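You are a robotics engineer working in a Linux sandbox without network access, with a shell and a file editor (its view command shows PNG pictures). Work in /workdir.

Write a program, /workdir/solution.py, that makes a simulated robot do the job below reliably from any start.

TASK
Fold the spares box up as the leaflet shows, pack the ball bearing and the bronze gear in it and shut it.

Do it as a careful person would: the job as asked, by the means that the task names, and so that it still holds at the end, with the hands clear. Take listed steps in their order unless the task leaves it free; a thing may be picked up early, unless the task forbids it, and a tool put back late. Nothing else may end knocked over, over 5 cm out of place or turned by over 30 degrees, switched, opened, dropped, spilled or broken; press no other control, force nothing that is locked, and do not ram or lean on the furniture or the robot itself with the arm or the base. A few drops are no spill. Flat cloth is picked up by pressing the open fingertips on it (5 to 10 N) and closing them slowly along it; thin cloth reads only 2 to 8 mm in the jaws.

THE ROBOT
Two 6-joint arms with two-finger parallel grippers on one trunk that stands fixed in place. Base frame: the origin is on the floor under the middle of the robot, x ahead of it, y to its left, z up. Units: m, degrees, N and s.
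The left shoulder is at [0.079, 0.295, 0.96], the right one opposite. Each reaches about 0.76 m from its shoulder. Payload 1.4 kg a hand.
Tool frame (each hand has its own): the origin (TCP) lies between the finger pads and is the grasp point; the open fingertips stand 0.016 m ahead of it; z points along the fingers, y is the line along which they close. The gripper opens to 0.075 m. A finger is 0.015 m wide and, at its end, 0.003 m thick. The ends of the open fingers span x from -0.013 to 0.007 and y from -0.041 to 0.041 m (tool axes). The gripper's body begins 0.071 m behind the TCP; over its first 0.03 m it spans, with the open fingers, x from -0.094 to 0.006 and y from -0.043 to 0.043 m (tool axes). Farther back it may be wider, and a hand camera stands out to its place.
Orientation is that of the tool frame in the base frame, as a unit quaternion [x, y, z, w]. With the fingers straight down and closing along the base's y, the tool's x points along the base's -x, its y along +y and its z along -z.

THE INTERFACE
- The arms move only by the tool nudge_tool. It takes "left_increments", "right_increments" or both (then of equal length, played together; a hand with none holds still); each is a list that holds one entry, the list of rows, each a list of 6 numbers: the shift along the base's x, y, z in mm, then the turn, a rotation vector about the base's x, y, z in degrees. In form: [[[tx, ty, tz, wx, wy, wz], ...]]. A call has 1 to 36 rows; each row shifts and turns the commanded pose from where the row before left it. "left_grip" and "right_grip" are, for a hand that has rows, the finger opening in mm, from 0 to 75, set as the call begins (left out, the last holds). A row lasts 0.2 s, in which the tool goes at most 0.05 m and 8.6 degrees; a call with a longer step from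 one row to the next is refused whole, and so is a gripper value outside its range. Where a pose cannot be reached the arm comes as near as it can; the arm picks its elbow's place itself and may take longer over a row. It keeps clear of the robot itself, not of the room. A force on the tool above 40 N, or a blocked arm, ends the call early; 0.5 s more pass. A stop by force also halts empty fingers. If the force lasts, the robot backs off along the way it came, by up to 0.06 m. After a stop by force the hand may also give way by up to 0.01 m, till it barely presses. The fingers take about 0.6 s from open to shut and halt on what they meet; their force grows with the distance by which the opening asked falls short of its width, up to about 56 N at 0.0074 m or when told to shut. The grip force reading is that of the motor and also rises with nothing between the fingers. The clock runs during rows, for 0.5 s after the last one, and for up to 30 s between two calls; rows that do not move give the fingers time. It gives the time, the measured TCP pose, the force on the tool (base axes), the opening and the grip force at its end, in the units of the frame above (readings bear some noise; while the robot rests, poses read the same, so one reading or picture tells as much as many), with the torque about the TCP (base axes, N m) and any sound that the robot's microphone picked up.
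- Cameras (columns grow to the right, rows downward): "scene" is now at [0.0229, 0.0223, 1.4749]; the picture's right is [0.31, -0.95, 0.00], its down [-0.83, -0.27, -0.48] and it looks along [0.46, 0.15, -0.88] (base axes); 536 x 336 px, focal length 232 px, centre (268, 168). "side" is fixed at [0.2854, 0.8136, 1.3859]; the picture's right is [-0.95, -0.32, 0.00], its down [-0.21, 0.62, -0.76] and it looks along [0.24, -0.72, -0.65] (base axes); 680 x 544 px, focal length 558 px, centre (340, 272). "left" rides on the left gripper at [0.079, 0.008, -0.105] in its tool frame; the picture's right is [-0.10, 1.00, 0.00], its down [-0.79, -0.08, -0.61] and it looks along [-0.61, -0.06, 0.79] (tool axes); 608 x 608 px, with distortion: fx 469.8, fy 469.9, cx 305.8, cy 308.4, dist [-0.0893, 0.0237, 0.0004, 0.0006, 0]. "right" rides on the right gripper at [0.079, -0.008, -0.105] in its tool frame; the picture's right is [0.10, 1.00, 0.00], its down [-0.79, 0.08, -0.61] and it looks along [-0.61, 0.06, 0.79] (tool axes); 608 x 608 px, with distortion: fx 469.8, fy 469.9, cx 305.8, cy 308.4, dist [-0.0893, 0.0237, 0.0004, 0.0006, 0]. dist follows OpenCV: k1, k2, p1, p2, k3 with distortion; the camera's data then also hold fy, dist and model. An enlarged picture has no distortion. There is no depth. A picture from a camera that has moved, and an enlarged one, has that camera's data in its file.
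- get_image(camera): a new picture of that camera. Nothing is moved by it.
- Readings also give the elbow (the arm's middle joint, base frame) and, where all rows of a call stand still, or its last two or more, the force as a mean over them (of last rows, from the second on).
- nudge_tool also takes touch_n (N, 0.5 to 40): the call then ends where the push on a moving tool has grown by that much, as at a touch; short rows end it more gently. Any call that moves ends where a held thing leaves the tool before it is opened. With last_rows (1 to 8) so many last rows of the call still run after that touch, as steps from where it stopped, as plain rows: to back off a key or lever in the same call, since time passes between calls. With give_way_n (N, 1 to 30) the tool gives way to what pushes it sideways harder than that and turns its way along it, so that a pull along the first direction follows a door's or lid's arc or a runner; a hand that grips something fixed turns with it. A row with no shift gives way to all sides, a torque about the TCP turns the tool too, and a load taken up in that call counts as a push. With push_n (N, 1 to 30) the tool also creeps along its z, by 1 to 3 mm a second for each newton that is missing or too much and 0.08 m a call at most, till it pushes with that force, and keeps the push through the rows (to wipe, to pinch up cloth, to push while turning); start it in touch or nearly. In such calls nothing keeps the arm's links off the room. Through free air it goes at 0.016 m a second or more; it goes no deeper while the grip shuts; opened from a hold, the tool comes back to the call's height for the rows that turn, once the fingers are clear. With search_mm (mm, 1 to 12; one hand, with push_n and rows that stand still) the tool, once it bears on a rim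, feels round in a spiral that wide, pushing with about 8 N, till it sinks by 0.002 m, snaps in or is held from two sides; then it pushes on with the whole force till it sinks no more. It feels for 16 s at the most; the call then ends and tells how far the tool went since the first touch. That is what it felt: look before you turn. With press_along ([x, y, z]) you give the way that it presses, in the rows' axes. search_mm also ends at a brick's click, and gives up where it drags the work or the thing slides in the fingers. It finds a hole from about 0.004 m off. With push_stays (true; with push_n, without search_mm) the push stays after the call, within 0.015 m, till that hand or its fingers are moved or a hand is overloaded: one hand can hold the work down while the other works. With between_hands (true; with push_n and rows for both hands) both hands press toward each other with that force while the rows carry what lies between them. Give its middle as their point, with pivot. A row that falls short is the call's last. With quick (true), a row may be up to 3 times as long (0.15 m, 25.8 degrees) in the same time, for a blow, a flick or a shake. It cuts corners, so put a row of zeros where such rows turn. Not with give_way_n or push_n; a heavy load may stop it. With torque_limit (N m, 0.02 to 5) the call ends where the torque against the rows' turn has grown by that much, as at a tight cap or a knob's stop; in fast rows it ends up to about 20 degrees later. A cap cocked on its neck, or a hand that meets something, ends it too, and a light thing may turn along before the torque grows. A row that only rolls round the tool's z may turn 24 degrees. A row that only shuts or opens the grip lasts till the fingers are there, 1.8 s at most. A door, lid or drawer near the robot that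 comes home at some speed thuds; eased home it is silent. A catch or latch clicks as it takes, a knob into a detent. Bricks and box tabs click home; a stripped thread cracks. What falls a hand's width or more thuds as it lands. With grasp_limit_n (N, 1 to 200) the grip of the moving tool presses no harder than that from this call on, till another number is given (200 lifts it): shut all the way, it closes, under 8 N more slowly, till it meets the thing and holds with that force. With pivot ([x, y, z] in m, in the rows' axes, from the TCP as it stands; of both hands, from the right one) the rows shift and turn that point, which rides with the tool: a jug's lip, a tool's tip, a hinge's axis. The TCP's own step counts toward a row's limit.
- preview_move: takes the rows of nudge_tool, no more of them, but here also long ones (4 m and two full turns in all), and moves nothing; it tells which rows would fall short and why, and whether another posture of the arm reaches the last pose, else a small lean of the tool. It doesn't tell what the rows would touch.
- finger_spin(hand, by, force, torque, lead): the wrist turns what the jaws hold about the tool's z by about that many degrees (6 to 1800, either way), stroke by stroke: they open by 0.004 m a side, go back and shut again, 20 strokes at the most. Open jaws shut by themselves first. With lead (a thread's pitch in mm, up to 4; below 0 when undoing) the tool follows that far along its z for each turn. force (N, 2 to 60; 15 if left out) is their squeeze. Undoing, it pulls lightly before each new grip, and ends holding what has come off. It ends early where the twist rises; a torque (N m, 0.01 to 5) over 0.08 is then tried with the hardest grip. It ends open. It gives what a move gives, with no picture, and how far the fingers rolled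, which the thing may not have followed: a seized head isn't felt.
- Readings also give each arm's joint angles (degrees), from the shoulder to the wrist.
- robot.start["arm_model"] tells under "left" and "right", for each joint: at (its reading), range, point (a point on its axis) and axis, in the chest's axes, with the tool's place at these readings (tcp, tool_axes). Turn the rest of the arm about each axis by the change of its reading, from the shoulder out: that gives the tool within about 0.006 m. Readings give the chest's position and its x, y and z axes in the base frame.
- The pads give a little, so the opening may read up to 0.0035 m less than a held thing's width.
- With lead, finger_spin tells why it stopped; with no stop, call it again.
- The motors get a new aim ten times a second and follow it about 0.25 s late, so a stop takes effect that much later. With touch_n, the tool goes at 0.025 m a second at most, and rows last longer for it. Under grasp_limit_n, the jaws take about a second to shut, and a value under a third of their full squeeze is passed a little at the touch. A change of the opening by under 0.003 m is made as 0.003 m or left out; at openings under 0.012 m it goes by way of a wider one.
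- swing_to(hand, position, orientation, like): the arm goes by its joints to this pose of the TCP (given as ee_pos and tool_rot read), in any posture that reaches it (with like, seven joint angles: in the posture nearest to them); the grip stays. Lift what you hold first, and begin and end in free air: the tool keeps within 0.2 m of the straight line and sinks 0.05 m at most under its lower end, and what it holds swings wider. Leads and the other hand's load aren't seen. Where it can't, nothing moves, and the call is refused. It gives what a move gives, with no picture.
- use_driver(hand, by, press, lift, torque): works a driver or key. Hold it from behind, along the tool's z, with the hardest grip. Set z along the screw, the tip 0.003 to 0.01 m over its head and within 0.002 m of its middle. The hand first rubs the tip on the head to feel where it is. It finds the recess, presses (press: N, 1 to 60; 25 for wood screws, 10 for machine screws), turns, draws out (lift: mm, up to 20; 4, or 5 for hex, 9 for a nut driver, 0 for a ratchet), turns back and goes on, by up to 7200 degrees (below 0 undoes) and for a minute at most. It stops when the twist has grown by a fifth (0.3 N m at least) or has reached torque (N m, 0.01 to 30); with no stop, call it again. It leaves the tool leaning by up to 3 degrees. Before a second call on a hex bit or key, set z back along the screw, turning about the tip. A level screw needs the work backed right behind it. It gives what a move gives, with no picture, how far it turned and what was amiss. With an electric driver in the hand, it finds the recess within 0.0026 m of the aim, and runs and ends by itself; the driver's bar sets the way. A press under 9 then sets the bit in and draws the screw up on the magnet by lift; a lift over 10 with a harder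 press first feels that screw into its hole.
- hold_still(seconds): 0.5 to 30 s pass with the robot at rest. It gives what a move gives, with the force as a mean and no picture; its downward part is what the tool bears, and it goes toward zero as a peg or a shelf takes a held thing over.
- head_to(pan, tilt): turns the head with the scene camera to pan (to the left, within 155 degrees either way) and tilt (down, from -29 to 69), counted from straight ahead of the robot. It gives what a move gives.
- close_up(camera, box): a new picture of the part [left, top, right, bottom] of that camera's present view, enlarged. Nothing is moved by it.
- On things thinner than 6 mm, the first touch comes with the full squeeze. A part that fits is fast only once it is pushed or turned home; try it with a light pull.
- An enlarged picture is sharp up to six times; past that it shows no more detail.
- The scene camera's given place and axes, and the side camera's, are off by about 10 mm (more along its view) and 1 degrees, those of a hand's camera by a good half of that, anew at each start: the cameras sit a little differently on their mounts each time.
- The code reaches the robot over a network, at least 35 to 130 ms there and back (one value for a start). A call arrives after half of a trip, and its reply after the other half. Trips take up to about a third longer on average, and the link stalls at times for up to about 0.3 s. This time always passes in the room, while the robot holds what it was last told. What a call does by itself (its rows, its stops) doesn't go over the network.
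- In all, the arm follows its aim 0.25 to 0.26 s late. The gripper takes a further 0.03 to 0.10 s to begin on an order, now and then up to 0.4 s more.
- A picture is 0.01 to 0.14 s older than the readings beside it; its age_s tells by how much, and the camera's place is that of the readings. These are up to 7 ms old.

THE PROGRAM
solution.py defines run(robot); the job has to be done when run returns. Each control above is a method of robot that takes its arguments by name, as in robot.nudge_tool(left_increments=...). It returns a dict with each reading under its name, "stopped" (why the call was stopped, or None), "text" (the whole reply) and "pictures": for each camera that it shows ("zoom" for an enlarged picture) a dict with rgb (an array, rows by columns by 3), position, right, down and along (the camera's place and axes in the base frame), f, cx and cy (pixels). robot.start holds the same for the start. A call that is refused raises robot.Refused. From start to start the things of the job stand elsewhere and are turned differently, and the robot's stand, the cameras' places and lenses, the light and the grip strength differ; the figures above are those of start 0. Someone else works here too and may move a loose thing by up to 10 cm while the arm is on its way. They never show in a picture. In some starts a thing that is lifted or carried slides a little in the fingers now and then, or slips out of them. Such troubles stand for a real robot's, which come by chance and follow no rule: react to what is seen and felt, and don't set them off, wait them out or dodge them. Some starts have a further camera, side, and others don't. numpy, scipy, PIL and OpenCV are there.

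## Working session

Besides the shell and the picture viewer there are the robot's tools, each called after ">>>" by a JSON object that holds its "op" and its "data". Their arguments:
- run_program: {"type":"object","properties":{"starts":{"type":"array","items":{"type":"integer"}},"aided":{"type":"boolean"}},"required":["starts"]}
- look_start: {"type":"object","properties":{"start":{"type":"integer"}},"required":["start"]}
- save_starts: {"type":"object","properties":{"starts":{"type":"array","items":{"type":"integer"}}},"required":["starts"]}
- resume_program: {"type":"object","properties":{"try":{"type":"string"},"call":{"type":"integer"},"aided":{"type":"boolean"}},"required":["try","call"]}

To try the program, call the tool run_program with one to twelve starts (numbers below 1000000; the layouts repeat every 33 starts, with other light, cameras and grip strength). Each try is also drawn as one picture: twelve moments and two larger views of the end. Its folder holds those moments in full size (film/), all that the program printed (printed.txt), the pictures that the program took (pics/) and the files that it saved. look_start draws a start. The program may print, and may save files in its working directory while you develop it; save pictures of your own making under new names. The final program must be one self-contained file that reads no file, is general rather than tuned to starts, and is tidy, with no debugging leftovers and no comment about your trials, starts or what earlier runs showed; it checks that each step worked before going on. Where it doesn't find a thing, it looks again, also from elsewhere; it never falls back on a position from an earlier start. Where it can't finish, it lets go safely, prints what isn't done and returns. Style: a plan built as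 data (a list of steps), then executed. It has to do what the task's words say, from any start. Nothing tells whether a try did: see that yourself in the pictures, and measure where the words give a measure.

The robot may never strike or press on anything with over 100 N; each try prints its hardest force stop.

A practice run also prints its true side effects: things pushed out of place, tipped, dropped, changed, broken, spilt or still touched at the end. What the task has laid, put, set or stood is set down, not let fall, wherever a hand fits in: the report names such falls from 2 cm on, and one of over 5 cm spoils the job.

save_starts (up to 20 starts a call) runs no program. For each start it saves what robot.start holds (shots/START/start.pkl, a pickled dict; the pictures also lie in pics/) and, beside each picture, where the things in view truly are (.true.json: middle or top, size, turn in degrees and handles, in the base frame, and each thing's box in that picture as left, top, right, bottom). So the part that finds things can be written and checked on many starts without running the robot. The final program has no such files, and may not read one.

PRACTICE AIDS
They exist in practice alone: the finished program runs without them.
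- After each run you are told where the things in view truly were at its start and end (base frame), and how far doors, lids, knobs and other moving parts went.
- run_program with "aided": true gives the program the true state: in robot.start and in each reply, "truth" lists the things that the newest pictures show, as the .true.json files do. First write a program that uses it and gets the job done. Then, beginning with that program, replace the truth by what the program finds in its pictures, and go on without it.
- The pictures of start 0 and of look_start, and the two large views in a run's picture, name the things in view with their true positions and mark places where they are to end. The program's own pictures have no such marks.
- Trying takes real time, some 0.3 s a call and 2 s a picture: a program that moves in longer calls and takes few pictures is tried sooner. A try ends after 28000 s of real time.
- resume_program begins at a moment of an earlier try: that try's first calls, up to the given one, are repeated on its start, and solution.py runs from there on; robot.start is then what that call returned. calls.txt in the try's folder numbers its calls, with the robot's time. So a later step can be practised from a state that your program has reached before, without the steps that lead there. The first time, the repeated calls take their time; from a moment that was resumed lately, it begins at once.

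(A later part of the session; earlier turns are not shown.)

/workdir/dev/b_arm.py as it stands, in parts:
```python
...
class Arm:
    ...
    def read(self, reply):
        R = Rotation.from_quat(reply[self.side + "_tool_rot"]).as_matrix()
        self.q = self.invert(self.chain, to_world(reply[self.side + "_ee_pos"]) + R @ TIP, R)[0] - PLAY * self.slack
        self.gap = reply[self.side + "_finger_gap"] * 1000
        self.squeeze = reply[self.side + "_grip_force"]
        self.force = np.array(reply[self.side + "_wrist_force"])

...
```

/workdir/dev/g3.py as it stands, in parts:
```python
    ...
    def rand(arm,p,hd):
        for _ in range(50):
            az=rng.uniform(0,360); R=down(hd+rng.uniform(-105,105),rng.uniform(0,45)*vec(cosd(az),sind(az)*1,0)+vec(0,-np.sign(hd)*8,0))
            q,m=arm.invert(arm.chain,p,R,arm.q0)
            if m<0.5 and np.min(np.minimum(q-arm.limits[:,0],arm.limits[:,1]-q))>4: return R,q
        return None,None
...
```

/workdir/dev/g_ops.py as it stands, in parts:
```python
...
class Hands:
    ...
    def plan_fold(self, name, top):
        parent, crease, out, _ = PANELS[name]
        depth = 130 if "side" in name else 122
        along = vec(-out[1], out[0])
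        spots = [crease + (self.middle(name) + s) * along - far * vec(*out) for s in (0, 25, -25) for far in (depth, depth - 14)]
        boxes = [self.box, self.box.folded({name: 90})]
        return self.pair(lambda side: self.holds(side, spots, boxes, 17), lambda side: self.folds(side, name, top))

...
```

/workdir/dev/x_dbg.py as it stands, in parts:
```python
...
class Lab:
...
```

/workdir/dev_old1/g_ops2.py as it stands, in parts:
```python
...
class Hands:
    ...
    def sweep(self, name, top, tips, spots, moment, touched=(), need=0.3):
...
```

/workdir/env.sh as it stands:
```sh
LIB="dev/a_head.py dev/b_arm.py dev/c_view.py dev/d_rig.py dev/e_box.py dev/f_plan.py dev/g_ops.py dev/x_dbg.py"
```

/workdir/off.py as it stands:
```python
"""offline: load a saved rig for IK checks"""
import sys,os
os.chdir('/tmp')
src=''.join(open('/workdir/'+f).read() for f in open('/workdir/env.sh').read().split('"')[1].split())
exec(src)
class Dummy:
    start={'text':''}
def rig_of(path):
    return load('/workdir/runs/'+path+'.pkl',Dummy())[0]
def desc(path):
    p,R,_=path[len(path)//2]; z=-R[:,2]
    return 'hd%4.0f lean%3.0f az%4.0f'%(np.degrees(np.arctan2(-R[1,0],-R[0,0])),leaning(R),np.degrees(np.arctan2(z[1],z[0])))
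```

>>> {"op": "resume_program", "data": {"try": "074_start6", "call": 903, "aided": true}}

```text
start 6: the program ran to its end; ended at 2418 s after 155 calls; force stops 0; side effects: none; picture: runs/075_start6/film.png
truly, at the start (base frame, m): spares box middle [0.448, 0.044, 0.741], turned -16.0 degrees; ball bearing middle [0.58, -0.178, 0.749], turned -97.0 degrees; spares box inside top [0.449, 0.046, 0.743], turned -16.0 degrees; bronze gear middle [0.361, -0.182, 0.748], turned 30.0 degrees; spares box left side middle [0.353, 0.072, 0.741], turned to 0.0 degrees (shut 90.0, open 0.0); spares box left back ear middle [0.382, 0.167, 0.741], turned to 0.0 degrees (shut 90.0, open 0.0); spares box inner wall middle [0.406, -0.101, 0.741], turned to 0.0 degrees (shut 90.0, open 0.0); spares box left front ear middle [0.325, -0.026, 0.741], turned to -0.0 degrees (shut 90.0, open 0.0); spares box wall top middle [0.413, -0.076, 0.741], turned to -0.0 degrees (shut 90.0, open 0.0); spares box front wall middle [0.42, -0.051, 0.741], turned to -0.0 degrees (shut 90.0, open 0.0); spares box back wall middle [0.477, 0.139, 0.741], turned to -0.0 degrees (shut 90.0, open 0.0); spares box left lid wing middle [0.419, 0.257, 0.741], turned to 0.0 degrees (shut 90.0, open 0.0); spares box right front ear middle [0.515, -0.082, 0.741], turned to -0.0 degrees (shut 90.0, open 0.0); spares box lid middle [0.503, 0.229, 0.741], turned to 0.0 degrees (shut 90.0, open 0.0); spares box right side middle [0.544, 0.016, 0.741], turned to 0.0 degrees (shut 90.0, open 0.0); spares box right back ear middle [0.571, 0.111, 0.741], turned to 0.0 degrees (shut 90.0, open 0.0)
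truly, at the end (base frame, m): spares box middle [0.494, -0.166, 0.742], turned 30.0 degrees; ball bearing middle [0.427, -0.397, 0.749], turned -96.0 degrees; spares box inside top [0.494, -0.165, 0.743], turned 30.0 degrees; bronze gear middle [0.336, -0.398, 0.748], turned 31.0 degrees; spares box left side middle [0.428, -0.204, 0.764], turned to 89.5 degrees (shut 90.0, open 0.0); spares box left back ear middle [0.414, -0.129, 0.764], turned to 93.1 degrees (shut 90.0, open 0.0); spares box wall top middle [0.531, -0.23, 0.786], turned to 92.9 degrees (shut 90.0, open 0.0); spares box inner wall middle [0.529, -0.227, 0.764], turned to 86.2 degrees (shut 90.0, open 0.0); spares box front wall middle [0.533, -0.233, 0.764], turned to 89.4 degrees (shut 90.0, open 0.0); priming bung middle [0.33, 0.605, 0.756], turned -90.0 degrees; spares box lid flap middle [0.364, 0.06, 0.759], turned to 103.5 degrees (shut 90.0, open 0.0); spares box left lid wing middle [0.32, -0.04, 0.745], turned to 10.2 degrees (shut 90.0, open 0.0); spares box back wall middle [0.445, -0.08, 0.742], turned to -0.0 degrees (shut 90.0, open 0.0); spares box right back ear middle [0.504, -0.079, 0.764], turned to 96.2 degrees (shut 90.0, open 0.0); black thumb nut middle [0.395, 0.635, 0.747], turned -90.0 degrees; spares box right side middle [0.561, -0.128, 0.764], turned to 89.5 degrees (shut 90.0, open 0.0)
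truly, parts that move: spares box left side turns from 90 (shut) to 0 (open) degrees: 0 at the start, 0 to 89.9 on the way, 89.5 at the end; spares box left back ear turns from 90 (shut) to 0 (open) degrees: 0 at the start, 0 to 93.5 on the way, 93.1 at the end; spares box inner wall turns from 90 (shut) to 0 (open) degrees: 0 at the start, 0 to 104.9 on the way, 86.2 at the end; spares box left front ear turns from 90 (shut) to 0 (open) degrees: -0 at the start, -0 to 103.7 on the way, 89.6 at the end; spares box wall top turns from 90 (shut) to 0 (open) degrees: -0 at the start, -0 to 96.4 on the way, 92.9 at the end; spares box front wall turns from 90 (shut) to 0 (open) degrees: -0 at the start, -0 to 91.2 on the way, 89.4 at the end; spares box back wall turns from 90 (shut) to 0 (open) degrees: -0 at the start, -0.3 to 1.8 on the way, -0 at the end; spares box left lid wing turns from 90 (shut) to 0 (open) degrees: 0 at the start, 0 to 30.6 on the way, 10.2 at the end
```

```bash
cd /workdir; ./L 130 | sed -E 's/RBE -?[0-9]+\?? LBE -?[0-9]+\?? //; s/RS [0-9]+\?? LS [0-9]+\?? RFE [0-9]+\?? LFE [0-9]+\?? //'
```

```text
/workdir/runs/075_start6
wall 09:45:11
907 2066 w241 start box [493, -164, 1] 30.0 FW 90 TOP 77 IW 102
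seat right 1.07 hd  46 lean 12 az 180
   ## heard: click, click
913 2075.6 h00 pressed R p[  5.5 -70.5  48.9] e[-1.1  1.2 -1.8] F[-2.2  0.8 23. ] g0.0 box [493, -164, 2] 30.0 FW 90 TOP 91 IW 88
clock: 2079.2
left_ee_pos: [0.2799, 0.3344, 0.9478]
left_tool_rot: [0.024, 0.988, 0.027, 0.153]
left_wrist_force: [1.4, -0.4, 0.5]
left_mean force: [1.36, -0.34, 0.54]
left_ft_torque: [-0.01, 0.06, -0.01]
left_finger_gap: 0.0
left_grip_force: 43.7
left_joint angles: [-6.6, -18.0, 0.0, 126.6, 53.5, 90.5, -9.5]
left_elbow: [-0.0008, 0.2932, 1.2111]
right_ee_pos: [0.5276, -0.2268, 0.7989]
right_tool_rot: [-0.375, 0.925, -0.018, 0.057]
right_wrist_force: [-1.6, 0.2, 23.8]
right_mean force: [-2.04, 0.02, 22.81]
right_ft_torque: [-0.08, 0.0, 0.05]
right_finger_gap: 0.0
right_grip_force: 43.0
right_joint angles: [12.1, 55.7, 0.0, 63.7, 53.9, 90.9, -32.1]
right_elbow: [0.293, -0.2502, 1.109]
chest position: [-0.0003, 0.0004, 0.96]
chest axes: [[1.0, 0.0, 0.0004], [0.0, 1.0, -0.0002], [-0.0004, 0.0002, 1.0]]
head pan, tilt: [-1.7, 59.0]
918 2086 w273 seat box [493, -164, 2] 30.0 FW 89 TOP 93 IW 86
pinch lid flap right 52 0.82 hd  31 lean  9 az-179
   edge -0.1 g36.9 S2 | g31.5 S6 | 2: g31.5 S6>12 | 13: g27.4 S0>0
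936 2114 w314 stroke box [494, -165, 1] 30.0 FW 89? TOP 93? IW 86
   edge -1.1 g36.5 S3 | g35.0 S7 | 2: g34.6 S6>9 | 13: g32.3 S9>9 | 28: g32.3 S9>9 | 52: g32.3 S8>8
952 2138 w354 stroke box [494, -166, 1] 30.0 FW 89? TOP 93? IW 86 FLAP 22
fold lid flap left 1.18 hd  15 lean 12 az 120 hd -30 lean  0 az-180
964 2176.2 h01 before L p[-10.3 309.8   2.5] e[-0.5  1.   0.6] F[-3.5  3.4  4.8] g0.0 box [494, -166, 2] 30.0 FW 89? TOP 93 IW 86 FLAP 22
967 2178.1 h02 push L p[ -7.8 299.3  10.9] e[2.  1.  0.4] F[-2.8  5.3  0.1] g0.0 box [494, -166, 2] 30.0 FW 89? TOP 93 IW 86 FLAP 32
970 2179.8 h03 push L p[ -7.2 279.3  26.9] e[  2.6 -10.9   8.4] F[-2.1  3.5  1.3] g0.0 box [494, -166, 2] 30.0 FW 89? TOP 93 IW 86 FLAP 75
973 2181.5 h04 push L p[ -8.1 266.6  25.5] e[  2.2 -13.5   2.5] F[-3.7  5.   0.7] g0.0 box [494, -166, 2] 30.0 FW 89? TOP 93 IW 86 FLAP 95
976 2183.2 h05 push L p[ -8.1 264.9  24.8] e[ 1.  -3.6  0.1] F[-2.9  4.9  1.7] g0.0 box [494, -166, 2] 30.0 FW 89? TOP 93 IW 86 FLAP 98
979 2184.9 h06 push L p[ -7.9 261.5  22.9] e[-2.1  2.9 -2.3] F[-4.   5.   2.8] g0.0 box [494, -166, 2] 30.0 FW 89? TOP 93 IW 86 FLAP 108
982 2186.6 h07 push L p[ -6.9 258.6  16.9] e[-2.9  8.7 -5.1] F[-3.4  3.7  4.6] g0.0 box [494, -166, 2] 30.0 FW 89? TOP 93 IW 86 FLAP 124
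985 2188.3 h08 push L p[ -6.6 254.   11.8] e[-4.8 11.  -3.5] F[-3.4  2.7  4.5] g0.0 box [494, -166, 2] 30.0 FW 89? TOP 93 IW 86 FLAP 150
988 2190.0 h09 push L p[ -5.4 252.3   5.5] e[-6.2 12.9 -1.4] F[-5.6  3.7 10.7] g0.0 box [494, -166, 2] 30.0 FW 89? TOP 93 IW 86 FLAP 172
992 2217.1 h10 dwelt L p[  0.6 242.8   7.5] e[-0.3  3.3  0.6] F[-2.5  0.8  4. ] g0.0 box [495, -166, 2] 30.0 FW 89? TOP 93 IW 86 FLAP 172
998 2230 w532 flap box [495, -166, 2] 30.0 FW 89 TOP 93 IW 86 FLAP 104
pinch left lid wing left 52 0.89 hd -61 lean  9 az 147
   edge -0.3 g39.5 S6 | g39.5 S6 | 2: g39.5 S7>13 | 13: g37.6 S11>11 | 28: g36.9 S6>6 | 52: g35.0 S0>0
1014 2257 w574 stroke box [494, -166, 2] 30.0 FW 89? TOP 93 IW 86 FLAP 104 LW 10
fold left lid wing right 0.61 hd 141 lean 36 az -90 hd -15 lean  0 az-180
1037 2339 w701 wing box [494, -166, 2] 30.0 FW 89 TOP 93 IW 86 FLAP 104 LW 10
fold left lid wing right 0.61 hd 141 lean 36 az -90 hd  -0 lean  0 az-180
1058 2418 w825 wing box [494, -166, 2] 30.0 FW 89 TOP 93 IW 86 FLAP 104 LW 10
wall 09:55:00
```

```bash
cd /workdir
cat > solution.py <<'E'
import time, os
import numpy as np
def run(robot):
    t=time.time(); print('begin',time.strftime('%X'),os.cpu_count(),os.getpid())
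    def lap(n):
        nonlocal t; print(n,'%.1f'%(time.time()-t)); t=time.time()
    robot.hold_still(seconds=25); lap('hold25')
    for k in range(5): robot.nudge_tool(left_increments=[[[0,0,1-2*(k%2),0,0,0]]*10])
    lap('5 moves 12.5s')
    robot.get_image(camera='scene'); lap('scene')
    robot.close_up(camera='scene',box=[200,100,334,184]); lap('zoom')
    robot.get_image(camera='left'); lap('left')
    c=time.process_time(); a=np.random.rand(1000,500,3).astype(np.float32); R=np.random.rand(1000,3,3).astype(np.float32)
    for _ in range(60): np.abs(a@R).max(-1).min(1)
    lap('cpu %.1f'%(time.process_time()-c)); print('end',time.strftime('%X'))
E
python3 -c "
import time,numpy as np
c=time.time(); a=np.random.rand(1000,500,3).astype(np.float32); R=np.random.rand(1000,3,3).astype(np.float32)
for _ in range(60): np.abs(a@R).max(-1).min(1)
print(time.time()-c)"
```

```text
1.8664271831512451
```

>>> {"op": "run_program", "data": {"starts": [0,1,2,3,4,5]}}

```text
start 0: the program ran to its end; ended at 39 s after 9 calls; force stops 0; side effects: none; picture: runs/076_start0/film.png
truly, at the start (base frame, m): spares box middle [0.494, 0.295, 0.741], turned -161.0 degrees; ball bearing middle [0.482, -0.18, 0.749], turned 113.0 degrees; spares box inside top [0.495, 0.293, 0.743], turned -161.0 degrees; bronze gear middle [0.612, -0.104, 0.748], turned 145.0 degrees; spares box right side middle [0.4, 0.263, 0.741], turned to 0.0 degrees (shut 90.0, open 0.0); spares box right back ear middle [0.433, 0.169, 0.741], turned to 0.0 degrees (shut 90.0, open 0.0); spares box right front ear middle [0.367, 0.359, 0.741], turned to -0.0 degrees (shut 90.0, open 0.0); spares box back wall middle [0.526, 0.201, 0.741], turned to -0.0 degrees (shut 90.0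, open 0.0); spares box right lid wing middle [0.474, 0.08, 0.741], turned to 0.0 degrees (shut 90.0, open 0.0); spares box front wall middle [0.462, 0.389, 0.741], turned to -0.0 degrees (shut 90.0, open 0.0); spares box wall top middle [0.453, 0.413, 0.741], turned to -0.0 degrees (shut 90.0, open 0.0); spares box lid middle [0.557, 0.112, 0.741], turned to 0.0 degrees (shut 90.0, open 0.0); spares box inner wall middle [0.445, 0.437, 0.741], turned to 0.0 degrees (shut 90.0, open 0.0); spares box left side middle [0.588, 0.327, 0.741], turned to 0.0 degrees (shut 90.0, open 0.0); spares box left back ear middle [0.62, 0.234, 0.741], turned to 0.0 degrees (shut 90.0, open 0.0); spares box left front ear middle [0.554, 0.423, 0.741], turned to -0.0 degrees (shut 90.0, open 0.0)
truly, at the end (base frame, m): spares box middle [0.494, 0.295, 0.741], turned -161.0 degrees; ball bearing middle [0.482, -0.18, 0.749], turned 113.0 degrees; spares box inside top [0.495, 0.293, 0.743], turned -161.0 degrees; bronze gear middle [0.612, -0.104, 0.748], turned 145.0 degrees; spares box right side middle [0.4, 0.263, 0.741], turned to 0.0 degrees (shut 90.0, open 0.0); spares box right back ear middle [0.433, 0.169, 0.741], turned to 0.0 degrees (shut 90.0, open 0.0); spares box right front ear middle [0.367, 0.359, 0.741], turned to -0.0 degrees (shut 90.0, open 0.0); spares box back wall middle [0.526, 0.201, 0.741], turned to -0.0 degrees (shut 90.0, open 0.0); spares box right lid wing middle [0.474, 0.08, 0.741], turned to 0.0 degrees (shut 90.0, open 0.0); spares box front wall middle [0.462, 0.389, 0.741], turned to -0.0 degrees (shut 90.0, open 0.0); spares box wall top middle [0.453, 0.413, 0.741], turned to -0.0 degrees (shut 90.0, open 0.0); spares box lid middle [0.557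, 0.112, 0.741], turned to 0.0 degrees (shut 90.0, open 0.0); spares box inner wall middle [0.445, 0.437, 0.741], turned to 0.0 degrees (shut 90.0, open 0.0); spares box left side middle [0.588, 0.327, 0.741], turned to 0.0 degrees (shut 90.0, open 0.0); spares box left back ear middle [0.62, 0.234, 0.741], turned to 0.0 degrees (shut 90.0, open 0.0); spares box left front ear middle [0.554, 0.423, 0.741], turned to -0.0 degrees (shut 90.0, open 0.0)
truly, parts that move: spares box right side turns from 90 (shut) to 0 (open) degrees: 0 at the start, 0 to 0 on the way, 0 at the end; spares box right back ear turns from 90 (shut) to 0 (open) degrees: 0 at the start, 0 to 0 on the way, 0 at the end; spares box right front ear turns from 90 (shut) to 0 (open) degrees: -0 at the start, -0 to -0 on the way, -0 at the end; spares box back wall turns from 90 (shut) to 0 (open) degrees: -0 at the start, -0 to -0 on the way, -0 at the end; spares box right lid wing turns from 90 (shut) to 0 (open) degrees: 0 at the start, 0 to 0 on the way, 0 at the end; spares box front wall turns from 90 (shut) to 0 (open) degrees: -0 at the start, -0 to -0 on the way, -0 at the end; spares box wall top turns from 90 (shut) to 0 (open) degrees: -0 at the start, -0 to -0 on the way, -0 at the end; spares box lid turns from 90 (shut) to 0 (open) degrees: 0 at the start, 0 to 0 on the way, 0 at the end
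begin 10:00:11 2 9718
hold25 21.7
5 moves 12.5s 14.5
scene 1.0
zoom 0.9
left 1.5
cpu 1.6 1.6
end 10:00:52

start 1: the program ran to its end; ended at 39 s after 9 calls; force stops 0; side effects: none; picture: runs/076_start1/film.png
truly, at the start (base frame, m): spares box middle [0.375, 0.263, 0.741], turned 155.0 degrees; ball bearing middle [0.359, -0.282, 0.749], turned -145.0 degrees; spares box inside top [0.374, 0.261, 0.743], turned 155.0 degrees; bronze gear middle [0.365, -0.162, 0.748], turned 118.0 degrees; spares box back wall middle [0.333, 0.173, 0.741], turned to -0.0 degrees (shut 90.0, open 0.0); spares box right back ear middle [0.243, 0.215, 0.741], turned to 0.0 degrees (shut 90.0, open 0.0); spares box lid middle [0.293, 0.088, 0.741], turned to 0.0 degrees (shut 90.0, open 0.0); spares box right lid wing middle [0.211, 0.123, 0.741], turned to 0.0 degrees (shut 90.0, open 0.0); spares box left back ear middle [0.423, 0.132, 0.741], turned to 0.0 degrees (shut 90.0, open 0.0); spares box right side middle [0.285, 0.305, 0.741], turned to 0.0 degrees (shut 90.0, open 0.0); spares box left lid wing middle [0.373, 0.047, 0.741], turned to 0.0 degrees (shut 90.0, open 0.0); spares box lid flap middle [0.255, 0.007, 0.741], turned to 0.0 degrees (shut 90.0, open 0.0); spares box left side middle [0.465, 0.221, 0.741], turned to 0.0 degrees (shut 90.0, open 0.0); spares box front wall middle [0.417, 0.353, 0.741], turned to -0.0 degrees (shut 90.0, open 0.0); spares box right front ear middle [0.328, 0.397, 0.741], turned to -0.0 degrees (shut 90.0, open 0.0); spares box wall top middle [0.427, 0.376, 0.741], turned to 0.0 degrees (shut 90.0, open 0.0)
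truly, at the end (base frame, m): spares box middle [0.375, 0.263, 0.741], turned 155.0 degrees; ball bearing middle [0.359, -0.282, 0.749], turned -145.0 degrees; spares box inside top [0.374, 0.261, 0.743], turned 155.0 degrees; bronze gear middle [0.365, -0.162, 0.748], turned 118.0 degrees; spares box back wall middle [0.333, 0.173, 0.741], turned to -0.0 degrees (shut 90.0, open 0.0); spares box right back ear middle [0.243, 0.215, 0.741], turned to 0.0 degrees (shut 90.0, open 0.0); spares box lid middle [0.293, 0.088, 0.741], turned to 0.0 degrees (shut 90.0, open 0.0); spares box right lid wing middle [0.211, 0.123, 0.741], turned to 0.0 degrees (shut 90.0, open 0.0); spares box left back ear middle [0.423, 0.132, 0.741], turned to 0.0 degrees (shut 90.0, open 0.0); spares box right side middle [0.285, 0.305, 0.741], turned to 0.0 degrees (shut 90.0, open 0.0); spares box left lid wing middle [0.373, 0.047, 0.741], turned to 0.0 degrees (shut 90.0, open 0.0); spares box lid flap middle [0.255, 0.007, 0.741], turned to 0.0 degrees (shut 90.0, open 0.0); spares box left side middle [0.465, 0.221, 0.741], turned to 0.0 degrees (shut 90.0, open 0.0); spares box front wall middle [0.417, 0.353, 0.741], turned to -0.0 degrees (shut 90.0, open 0.0); spares box right front ear middle [0.328, 0.397, 0.741], turned to -0.0 degrees (shut 90.0, open 0.0); spares box wall top middle [0.427, 0.376, 0.741], turned to 0.0 degrees (shut 90.0, open 0.0)
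truly, parts that move: spares box back wall turns from 90 (shut) to 0 (open) degrees: -0 at the start, -0 to -0 on the way, -0 at the end; spares box right back ear turns from 90 (shut) to 0 (open) degrees: 0 at the start, 0 to 0 on the way, 0 at the end; spares box lid turns from 90 (shut) to 0 (open) degrees: 0 at the start, 0 to 0 on the way, 0 at the end; spares box right lid wing turns from 90 (shut) to 0 (open) degrees: 0 at the start, 0 to 0 on the way, 0 at the end; spares box left back ear turns from 90 (shut) to 0 (open) degrees: 0 at the start, 0 to 0 on the way, 0 at the end; spares box right side turns from 90 (shut) to 0 (open) degrees: 0 at the start, 0 to 0 on the way, 0 at the end; spares box left lid wing turns from 90 (shut) to 0 (open) degrees: 0 at the start, 0 to 0 on the way, 0 at the end; spares box lid flap turns from 90 (shut) to 0 (open) degrees: 0 at the start, 0 to 0 on the way, 0 at the end
begin 09:59:25 2 9698
hold25 20.2
5 moves 12.5s 15.8
scene 1.4
zoom 1.2
left 1.8
cpu 1.5 1.5
end 10:00:07

start 2: the program ran to its end; ended at 39 s after 9 calls; force stops 0; side effects: none; picture: runs/076_start2/film.png
truly, at the start (base frame, m): spares box middle [0.451, 0.113, 0.741], turned 157.0 degrees; ball bearing middle [0.448, -0.307, 0.749], turned -127.0 degrees; spares box inside top [0.451, 0.111, 0.743], turned 157.0 degrees; bronze gear middle [0.318, -0.186, 0.748], turned -140.0 degrees; priming bung middle [0.28, 0.605, 0.756], turned -90.0 degrees; black thumb nut middle [0.345, 0.573, 0.747], turned -90.0 degrees; pump vane middle [0.415, 0.568, 0.758], turned 0.0 degrees; black thumb nut middle [0.345, 0.635, 0.747], turned -90.0 degrees; pump vane middle [0.415, 0.61, 0.758], turned 0.0 degrees; spares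 box right front ear middle [0.399, 0.245, 0.741], turned to 0.0 degrees (shut 90.0, open 0.0); pump vane middle [0.49, 0.568, 0.758], turned 0.0 degrees; pump vane middle [0.415, 0.652, 0.758], turned 0.0 degrees; spares box lid flap middle [0.343, -0.148, 0.742], turned to -0.4 degrees (shut 90.0, open 0.0); pump vane middle [0.49, 0.652, 0.758], turned 0.0 degrees; spares box inner wall middle [0.509, 0.252, 0.741], turned to 0.0 degrees (shut 90.0, open 0.0); spares box right side middle [0.36, 0.151, 0.741], turned to -0.0 degrees (shut 90.0, open 0.0)
truly, at the end (base frame, m): spares box middle [0.451, 0.113, 0.741], turned 157.0 degrees; ball bearing middle [0.448, -0.307, 0.749], turned -127.0 degrees; spares box inside top [0.451, 0.111, 0.743], turned 157.0 degrees; bronze gear middle [0.318, -0.186, 0.748], turned -140.0 degrees; priming bung middle [0.28, 0.605, 0.756], turned -90.0 degrees; black thumb nut middle [0.345, 0.573, 0.747], turned -90.0 degrees; pump vane middle [0.415, 0.568, 0.758], turned 0.0 degrees; black thumb nut middle [0.345, 0.635, 0.747], turned -90.0 degrees; pump vane middle [0.415, 0.61, 0.758], turned 0.0 degrees; spares box right front ear middle [0.399, 0.245, 0.741], turned to 0.0 degrees (shut 90.0, open 0.0); pump vane middle [0.49, 0.568, 0.758], turned 0.0 degrees; pump vane middle [0.415, 0.652, 0.758], turned 0.0 degrees; spares box lid flap middle [0.343, -0.148, 0.742], turned to -0.4 degrees (shut 90.0, open 0.0); pump vane middle [0.49, 0.652, 0.758], turned 0.0 degrees; spares box inner wall middle [0.509, 0.252, 0.741], turned to 0.0 degrees (shut 90.0, open 0.0); spares box right side middle [0.36, 0.151, 0.741], turned to -0.0 degrees (shut 90.0, open 0.0)
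truly, parts that move: spares box right front ear turns from 90 (shut) to 0 (open) degrees: 0 at the start, 0 to 0 on the way, 0 at the end; spares box lid flap turns from 90 (shut) to 0 (open) degrees: -0.4 at the start, -0.4 to -0.4 on the way, -0.4 at the end; spares box inner wall turns from 90 (shut) to 0 (open) degrees: 0 at the start, 0 to 0 on the way, 0 at the end; spares box right side turns from 90 (shut) to 0 (open) degrees: -0 at the start, -0 to -0 on the way, -0 at the end
begin 10:00:14 2 9726
hold25 19.9
5 moves 12.5s 13.9
scene 1.0
zoom 0.9
left 1.7
cpu 1.6 1.6
end 10:00:53

start 3: the program ran to its end; ended at 39 s after 9 calls; force stops 0; side effects: none; picture: runs/076_start3/film.png
truly, at the start (base frame, m): spares box middle [0.451, 0.109, 0.741], turned -8.0 degrees; ball bearing middle [0.644, -0.148, 0.749], turned 109.0 degrees; spares box inside top [0.451, 0.111, 0.743], turned -8.0 degrees; bronze gear middle [0.438, -0.258, 0.748], turned 37.0 degrees; spares box inner wall middle [0.431, -0.04, 0.741], turned to 0.0 degrees (shut 90.0, open 0.0); priming bung middle [0.38, 0.705, 0.756], turned -90.0 degrees; black thumb nut middle [0.445, 0.673, 0.747], turned -90.0 degrees; spares box wall top middle [0.435, -0.015, 0.741], turned to -0.0 degrees (shut 90.0, open 0.0); spares box lid flap middle [0.489, 0.389, 0.741], turned to 0.0 degrees (shut 90.0, open 0.0); spares box left lid wing middle [0.389, 0.315, 0.741], turned to 0.0 degrees (shut 90.0, open 0.0); spares box front wall middle [0.438, 0.011, 0.741], turned to -0.0 degrees (shut 90.0, open 0.0); spares box left front ear middle [0.34, 0.021, 0.741], turned to -0.0 degrees (shut 90.0, open 0.0); black thumb nut middle [0.445, 0.735, 0.747], turned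 -90.0 degrees; spares box right front ear middle [0.536, -0.005, 0.741], turned to -0.0 degrees (shut 90.0, open 0.0); pump vane middle [0.515, 0.71, 0.758], turned 0.0 degrees; spares box lid middle [0.477, 0.301, 0.741], turned to 0.0 degrees (shut 90.0, open 0.0)
truly, at the end (base frame, m): spares box middle [0.451, 0.109, 0.741], turned -8.0 degrees; ball bearing middle [0.644, -0.148, 0.749], turned 109.0 degrees; spares box inside top [0.451, 0.111, 0.743], turned -8.0 degrees; bronze gear middle [0.438, -0.258, 0.748], turned 37.0 degrees; spares box inner wall middle [0.431, -0.04, 0.741], turned to 0.0 degrees (shut 90.0, open 0.0); priming bung middle [0.38, 0.705, 0.756], turned -90.0 degrees; spares box wall top middle [0.435, -0.015, 0.741], turned to -0.0 degrees (shut 90.0, open 0.0); black thumb nut middle [0.445, 0.673, 0.747], turned -90.0 degrees; spares box lid flap middle [0.489, 0.389, 0.741], turned to 0.0 degrees (shut 90.0, open 0.0); spares box left lid wing middle [0.389, 0.315, 0.741], turned to 0.0 degrees (shut 90.0, open 0.0); spares box front wall middle [0.438, 0.011, 0.741], turned to -0.0 degrees (shut 90.0, open 0.0); spares box left front ear middle [0.34, 0.021, 0.741], turned to -0.0 degrees (shut 90.0, open 0.0); black thumb nut middle [0.445, 0.735, 0.747], turned -90.0 degrees; spares box right front ear middle [0.536, -0.005, 0.741], turned to -0.0 degrees (shut 90.0, open 0.0); pump vane middle [0.515, 0.71, 0.758], turned 0.0 degrees; spares box lid middle [0.477, 0.301, 0.741], turned to 0.0 degrees (shut 90.0, open 0.0)
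truly, parts that move: spares box inner wall turns from 90 (shut) to 0 (open) degrees: 0 at the start, 0 to 0 on the way, 0 at the end; spares box wall top turns from 90 (shut) to 0 (open) degrees: -0 at the start, -0 to -0 on the way, -0 at the end; spares box lid flap turns from 90 (shut) to 0 (open) degrees: 0 at the start, 0 to 0 on the way, 0 at the end; spares box left lid wing turns from 90 (shut) to 0 (open) degrees: 0 at the start, 0 to 0 on the way, 0 at the end; spares box front wall turns from 90 (shut) to 0 (open) degrees: -0 at the start, -0 to -0 on the way, -0 at the end; spares box left front ear turns from 90 (shut) to 0 (open) degrees: -0 at the start, -0 to -0 on the way, -0 at the end; spares box right front ear turns from 90 (shut) to 0 (open) degrees: -0 at the start, -0 to -0 on the way, -0 at the end; spares box lid turns from 90 (shut) to 0 (open) degrees: 0 at the start, 0 to 0 on the way, 0 at the end
begin 09:59:25 2 9692
hold25 19.7
5 moves 12.5s 16.4
scene 1.5
zoom 1.5
left 2.5
cpu 1.7 1.7
end 10:00:08

start 4: the program ran to its end; ended at 39 s after 9 calls; force stops 0; side effects: none; picture: runs/076_start4/film.png
truly, at the start (base frame, m): spares box middle [0.429, 0.25, 0.741], turned 142.0 degrees; ball bearing middle [0.321, -0.257, 0.749], turned -164.0 degrees; spares box inside top [0.428, 0.249, 0.743], turned 142.0 degrees; bronze gear middle [0.328, -0.125, 0.748], turned -97.0 degrees; spares box right back ear middle [0.29, 0.233, 0.741], turned to 0.0 degrees (shut 90.0, open 0.0); spares box back wall middle [0.368, 0.172, 0.741], turned to -0.0 degrees (shut 90.0, open 0.0); spares box right side middle [0.351, 0.311, 0.741], turned to 0.0 degrees (shut 90.0, open 0.0); spares box right lid wing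 middle [0.238, 0.15, 0.741], turned to 0.0 degrees (shut 90.0, open 0.0); spares box lid middle [0.31, 0.098, 0.741], turned to -0.0 degrees (shut 90.0, open 0.0); spares box left back ear middle [0.447, 0.112, 0.741], turned to 0.0 degrees (shut 90.0, open 0.0); spares box left lid wing middle [0.379, 0.041, 0.741], turned to 0.0 degrees (shut 90.0, open 0.0); spares box lid flap middle [0.256, 0.027, 0.741], turned to 0.0 degrees (shut 90.0, open 0.0); spares box left side middle [0.507, 0.189, 0.741], turned to -0.0 degrees (shut 90.0, open 0.0); spares box front wall middle [0.49, 0.329, 0.741], turned to -0.0 degrees (shut 90.0, open 0.0); spares box right front ear middle [0.413, 0.391, 0.741], turned to -0.0 degrees (shut 90.0, open 0.0); spares box wall top middle [0.506, 0.349, 0.741], turned to -0.0 degrees (shut 90.0, open 0.0)
truly, at the end (base frame, m): spares box middle [0.429, 0.25, 0.741], turned 142.0 degrees; ball bearing middle [0.321, -0.257, 0.749], turned -164.0 degrees; spares box inside top [0.428, 0.249, 0.743], turned 142.0 degrees; bronze gear middle [0.328, -0.125, 0.748], turned -97.0 degrees; spares box right back ear middle [0.29, 0.233, 0.741], turned to 0.0 degrees (shut 90.0, open 0.0); spares box back wall middle [0.368, 0.172, 0.741], turned to -0.0 degrees (shut 90.0, open 0.0); spares box right side middle [0.351, 0.311, 0.741], turned to 0.0 degrees (shut 90.0, open 0.0); spares box right lid wing middle [0.238, 0.15, 0.741], turned to 0.0 degrees (shut 90.0, open 0.0); spares box lid middle [0.31, 0.098, 0.741], turned to -0.0 degrees (shut 90.0, open 0.0); spares box left back ear middle [0.447, 0.112, 0.741], turned to 0.0 degrees (shut 90.0, open 0.0); spares box lid flap middle [0.256, 0.027, 0.741], turned to 0.0 degrees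 (shut 90.0, open 0.0); spares box left lid wing middle [0.379, 0.041, 0.741], turned to 0.0 degrees (shut 90.0, open 0.0); spares box left side middle [0.507, 0.189, 0.741], turned to -0.0 degrees (shut 90.0, open 0.0); spares box front wall middle [0.49, 0.329, 0.741], turned to -0.0 degrees (shut 90.0, open 0.0); spares box right front ear middle [0.413, 0.391, 0.741], turned to -0.0 degrees (shut 90.0, open 0.0); spares box wall top middle [0.506, 0.349, 0.741], turned to -0.0 degrees (shut 90.0, open 0.0)
truly, parts that move: spares box right back ear turns from 90 (shut) to 0 (open) degrees: 0 at the start, 0 to 0 on the way, 0 at the end; spares box back wall turns from 90 (shut) to 0 (open) degrees: -0 at the start, -0 to -0 on the way, -0 at the end; spares box right side turns from 90 (shut) to 0 (open) degrees: 0 at the start, 0 to 0 on the way, 0 at the end; spares box right lid wing turns from 90 (shut) to 0 (open) degrees: 0 at the start, 0 to 0 on the way, 0 at the end; spares box lid turns from 90 (shut) to 0 (open) degrees: -0 at the start, -0 to -0 on the way, -0 at the end; spares box left back ear turns from 90 (shut) to 0 (open) degrees: 0 at the start, 0 to 0 on the way, 0 at the end; spares box left lid wing turns from 90 (shut) to 0 (open) degrees: 0 at the start, 0 to 0 on the way, 0 at the end; spares box lid flap turns from 90 (shut) to 0 (open) degrees: 0 at the start, 0 to 0 on the way, 0 at the end
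begin 09:59:25 2 9702
hold25 21.2
5 moves 12.5s 16.5
scene 1.3
zoom 1.3
left 2.4
cpu 1.5 1.5
end 10:00:09

start 5: the program ran to its end; ended at 39 s after 9 calls; force stops 0; side effects: none; picture: runs/076_start5/film.png
truly, at the start (base frame, m): spares box middle [0.458, 0.323, 0.741], turned 24.0 degrees; ball bearing middle [0.619, -0.011, 0.749], turned -121.0 degrees; spares box inside top [0.457, 0.325, 0.743], turned 24.0 degrees; bronze gear middle [0.511, -0.24, 0.748], turned 47.0 degrees; spares box left side middle [0.367, 0.282, 0.741], turned to 0.0 degrees (shut 90.0, open 0.0); spares box left back ear middle [0.327, 0.372, 0.741], turned to 0.0 degrees (shut 90.0, open 0.0); spares box left front ear middle [0.409, 0.19, 0.741], turned to -0.0 degrees (shut 90.0, open 0.0); spares box left lid wing middle [0.296, 0.465, 0.741], turned to 0.0 degrees (shut 90.0, open 0.0); spares box back wall middle [0.417, 0.414, 0.741], turned to -0.0 degrees (shut 90.0, open 0.0); spares box front wall middle [0.499, 0.233, 0.741], turned to -0.0 degrees (shut 90.0, open 0.0); spares box wall top middle [0.509, 0.209, 0.741], turned to -0.0 degrees (shut 90.0, open 0.0); spares box lid middle [0.378, 0.499, 0.741], turned to -0.0 degrees (shut 90.0, open 0.0); spares box inner wall middle [0.52, 0.186, 0.741], turned to 0.0 degrees (shut 90.0, open 0.0); spares box right side middle [0.548, 0.364, 0.741], turned to -0.0 degrees (shut 90.0, open 0.0); spares box right back ear middle [0.507, 0.454, 0.741], turned to 0.0 degrees (shut 90.0, open 0.0); spares box lid flap middle [0.341, 0.581, 0.741], turned to 0.0 degrees (shut 90.0, open 0.0)
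truly, at the end (base frame, m): spares box middle [0.458, 0.323, 0.741], turned 24.0 degrees; ball bearing middle [0.619, -0.011, 0.749], turned -121.0 degrees; spares box inside top [0.457, 0.325, 0.743], turned 24.0 degrees; bronze gear middle [0.511, -0.24, 0.748], turned 47.0 degrees; spares box left side middle [0.367, 0.282, 0.741], turned to 0.0 degrees (shut 90.0, open 0.0); spares box left back ear middle [0.327, 0.372, 0.741], turned to 0.0 degrees (shut 90.0, open 0.0); spares box left front ear middle [0.409, 0.19, 0.741], turned to -0.0 degrees (shut 90.0, open 0.0); spares box left lid wing middle [0.296, 0.465, 0.741], turned to 0.0 degrees (shut 90.0, open 0.0); spares box back wall middle [0.417, 0.414, 0.741], turned to -0.0 degrees (shut 90.0, open 0.0); spares box front wall middle [0.499, 0.233, 0.741], turned to -0.0 degrees (shut 90.0, open 0.0); spares box lid middle [0.378, 0.499, 0.741], turned to -0.0 degrees (shut 90.0, open 0.0); spares box wall top middle [0.509, 0.209, 0.741], turned to -0.0 degrees (shut 90.0, open 0.0); spares box inner wall middle [0.52, 0.186, 0.741], turned to 0.0 degrees (shut 90.0, open 0.0); spares box right side middle [0.548, 0.364, 0.741], turned to -0.0 degrees (shut 90.0, open 0.0); spares box right back ear middle [0.507, 0.454, 0.741], turned to 0.0 degrees (shut 90.0, open 0.0); spares box lid flap middle [0.341, 0.581, 0.741], turned to 0.0 degrees (shut 90.0, open 0.0)
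truly, parts that move: spares box left side turns from 90 (shut) to 0 (open) degrees: 0 at the start, 0 to 0 on the way, 0 at the end; spares box left back ear turns from 90 (shut) to 0 (open) degrees: 0 at the start, 0 to 0 on the way, 0 at the end; spares box left front ear turns from 90 (shut) to 0 (open) degrees: -0 at the start, -0 to -0 on the way, -0 at the end; spares box left lid wing turns from 90 (shut) to 0 (open) degrees: 0 at the start, 0 to 0 on the way, 0 at the end; spares box back wall turns from 90 (shut) to 0 (open) degrees: -0 at the start, -0 to -0 on the way, -0 at the end; spares box front wall turns from 90 (shut) to 0 (open) degrees: -0 at the start, -0 to -0 on the way, -0 at the end; spares box wall top turns from 90 (shut) to 0 (open) degrees: -0 at the start, -0 to -0 on the way, -0 at the end; spares box lid turns from 90 (shut) to 0 (open) degrees: -0 at the start, -0 to -0 on the way, -0 at the end
begin 09:59:26 2 9710
hold25 20.4
5 moves 12.5s 16.4
scene 1.5
zoom 1.1
left 2.4
cpu 1.5 1.5
end 10:00:09
```

```bash
cd /workdir; for d in $(ls -d runs/* | tail -6); do echo $d $(cat $d/printed.txt | tr '\n' '|'); done
```

```text
runs/076_start0 begin 10:00:11 2 9718|hold25 21.7|5 moves 12.5s 14.5|scene 1.0|zoom 0.9|left 1.5|cpu 1.6 1.6|end 10:00:52|
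runs/076_start1 begin 09:59:25 2 9698|hold25 20.2|5 moves 12.5s 15.8|scene 1.4|zoom 1.2|left 1.8|cpu 1.5 1.5|end 10:00:07|
runs/076_start2 begin 10:00:14 2 9726|hold25 19.9|5 moves 12.5s 13.9|scene 1.0|zoom 0.9|left 1.7|cpu 1.6 1.6|end 10:00:53|
runs/076_start3 begin 09:59:25 2 9692|hold25 19.7|5 moves 12.5s 16.4|scene 1.5|zoom 1.5|left 2.5|cpu 1.7 1.7|end 10:00:08|
runs/076_start4 begin 09:59:25 2 9702|hold25 21.2|5 moves 12.5s 16.5|scene 1.3|zoom 1.3|left 2.4|cpu 1.5 1.5|end 10:00:09|
runs/076_start5 begin 09:59:26 2 9710|hold25 20.4|5 moves 12.5s 16.4|scene 1.5|zoom 1.1|left 2.4|cpu 1.5 1.5|end 10:00:09|
```

```bash
cd /workdir
cat > /tmp/o2.py <<'E'
exec(open('/workdir/off.py').read())
import cProfile,pstats
L=Lab(Dummy(),'074_start6/lidstation'); H=Hands(L.rig,L.box)
H.box.angles.update({'lid flap':104,'left lid wing':20})
pr=cProfile.Profile(); pr.enable()
r=H.plan_fold('left lid wing',156); print(r[0],r[1],desc(r[2][1:2]),desc(r[4]))
pr.disable(); pstats.Stats(pr).sort_stats('cumtime').print_stats(28)
E
python3 /tmp/o2.py | cut -c1-130 | grep -v '^$'
```

```text
1.0737499999999998 right hd -59 lean 12 az -90 hd -15 lean 12 az  90
         89878 function calls (88162 primitive calls) in 5.850 seconds
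   Ordered by: cumulative time
   List reduced from 181 to 28 due to restriction <28>
   ncalls  tottime  percall  cumtime  percall filename:lineno(function)
        1    0.000    0.000    5.850    5.850 <string>:1198(plan_fold)
        1    0.000    0.000    5.850    5.850 <string>:1014(pair)
        4    0.000    0.000    3.953    0.988 <string>:985(ways)
        4    0.018    0.004    3.950    0.988 <string>:762(__init__)
       58    0.347    0.006    3.246    0.056 <string>:789(clearance)
        2    0.000    0.000    2.872    1.436 <string>:1026(holds)
     3503    2.091    0.001    2.091    0.001 {method 'reduce' of 'numpy.ufunc' objects}
        2    0.156    0.078    1.573    0.786 <string>:807(best_pair)
        2    0.000    0.000    1.404    0.702 <string>:1204(<lambda>)
        2    0.003    0.002    1.404    0.702 <string>:1182(folds)
      379    1.220    0.003    1.375    0.004 <string>:751(distances)
       80    0.328    0.004    1.211    0.015 <string>:747(body_distance)
      589    0.001    0.000    0.891    0.002 {method 'max' of 'numpy.ndarray' objects}
      304    0.643    0.002    0.781    0.003 <string>:150(chain)
     1200    0.002    0.000    0.688    0.001 {method 'min' of 'numpy.ndarray' objects}
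       80    0.166    0.002    0.606    0.008 <string>:741(finger_distance)
       86    0.047    0.001    0.570    0.007 <string>:168(true_chain)
       12    0.000    0.000    0.446    0.037 <string>:209(solve)
       12    0.013    0.001    0.446    0.037 <string>:196(invert)
       86    0.022    0.000    0.311    0.004 <string>:161(weight_torque)
     1560    0.002    0.000    0.254    0.000 {method 'sum' of 'numpy.ndarray' objects}
       22    0.116    0.005    0.252    0.011 <string>:939(pushing)
     1426    0.013    0.000    0.184    0.000 <string>:39(dot)
```

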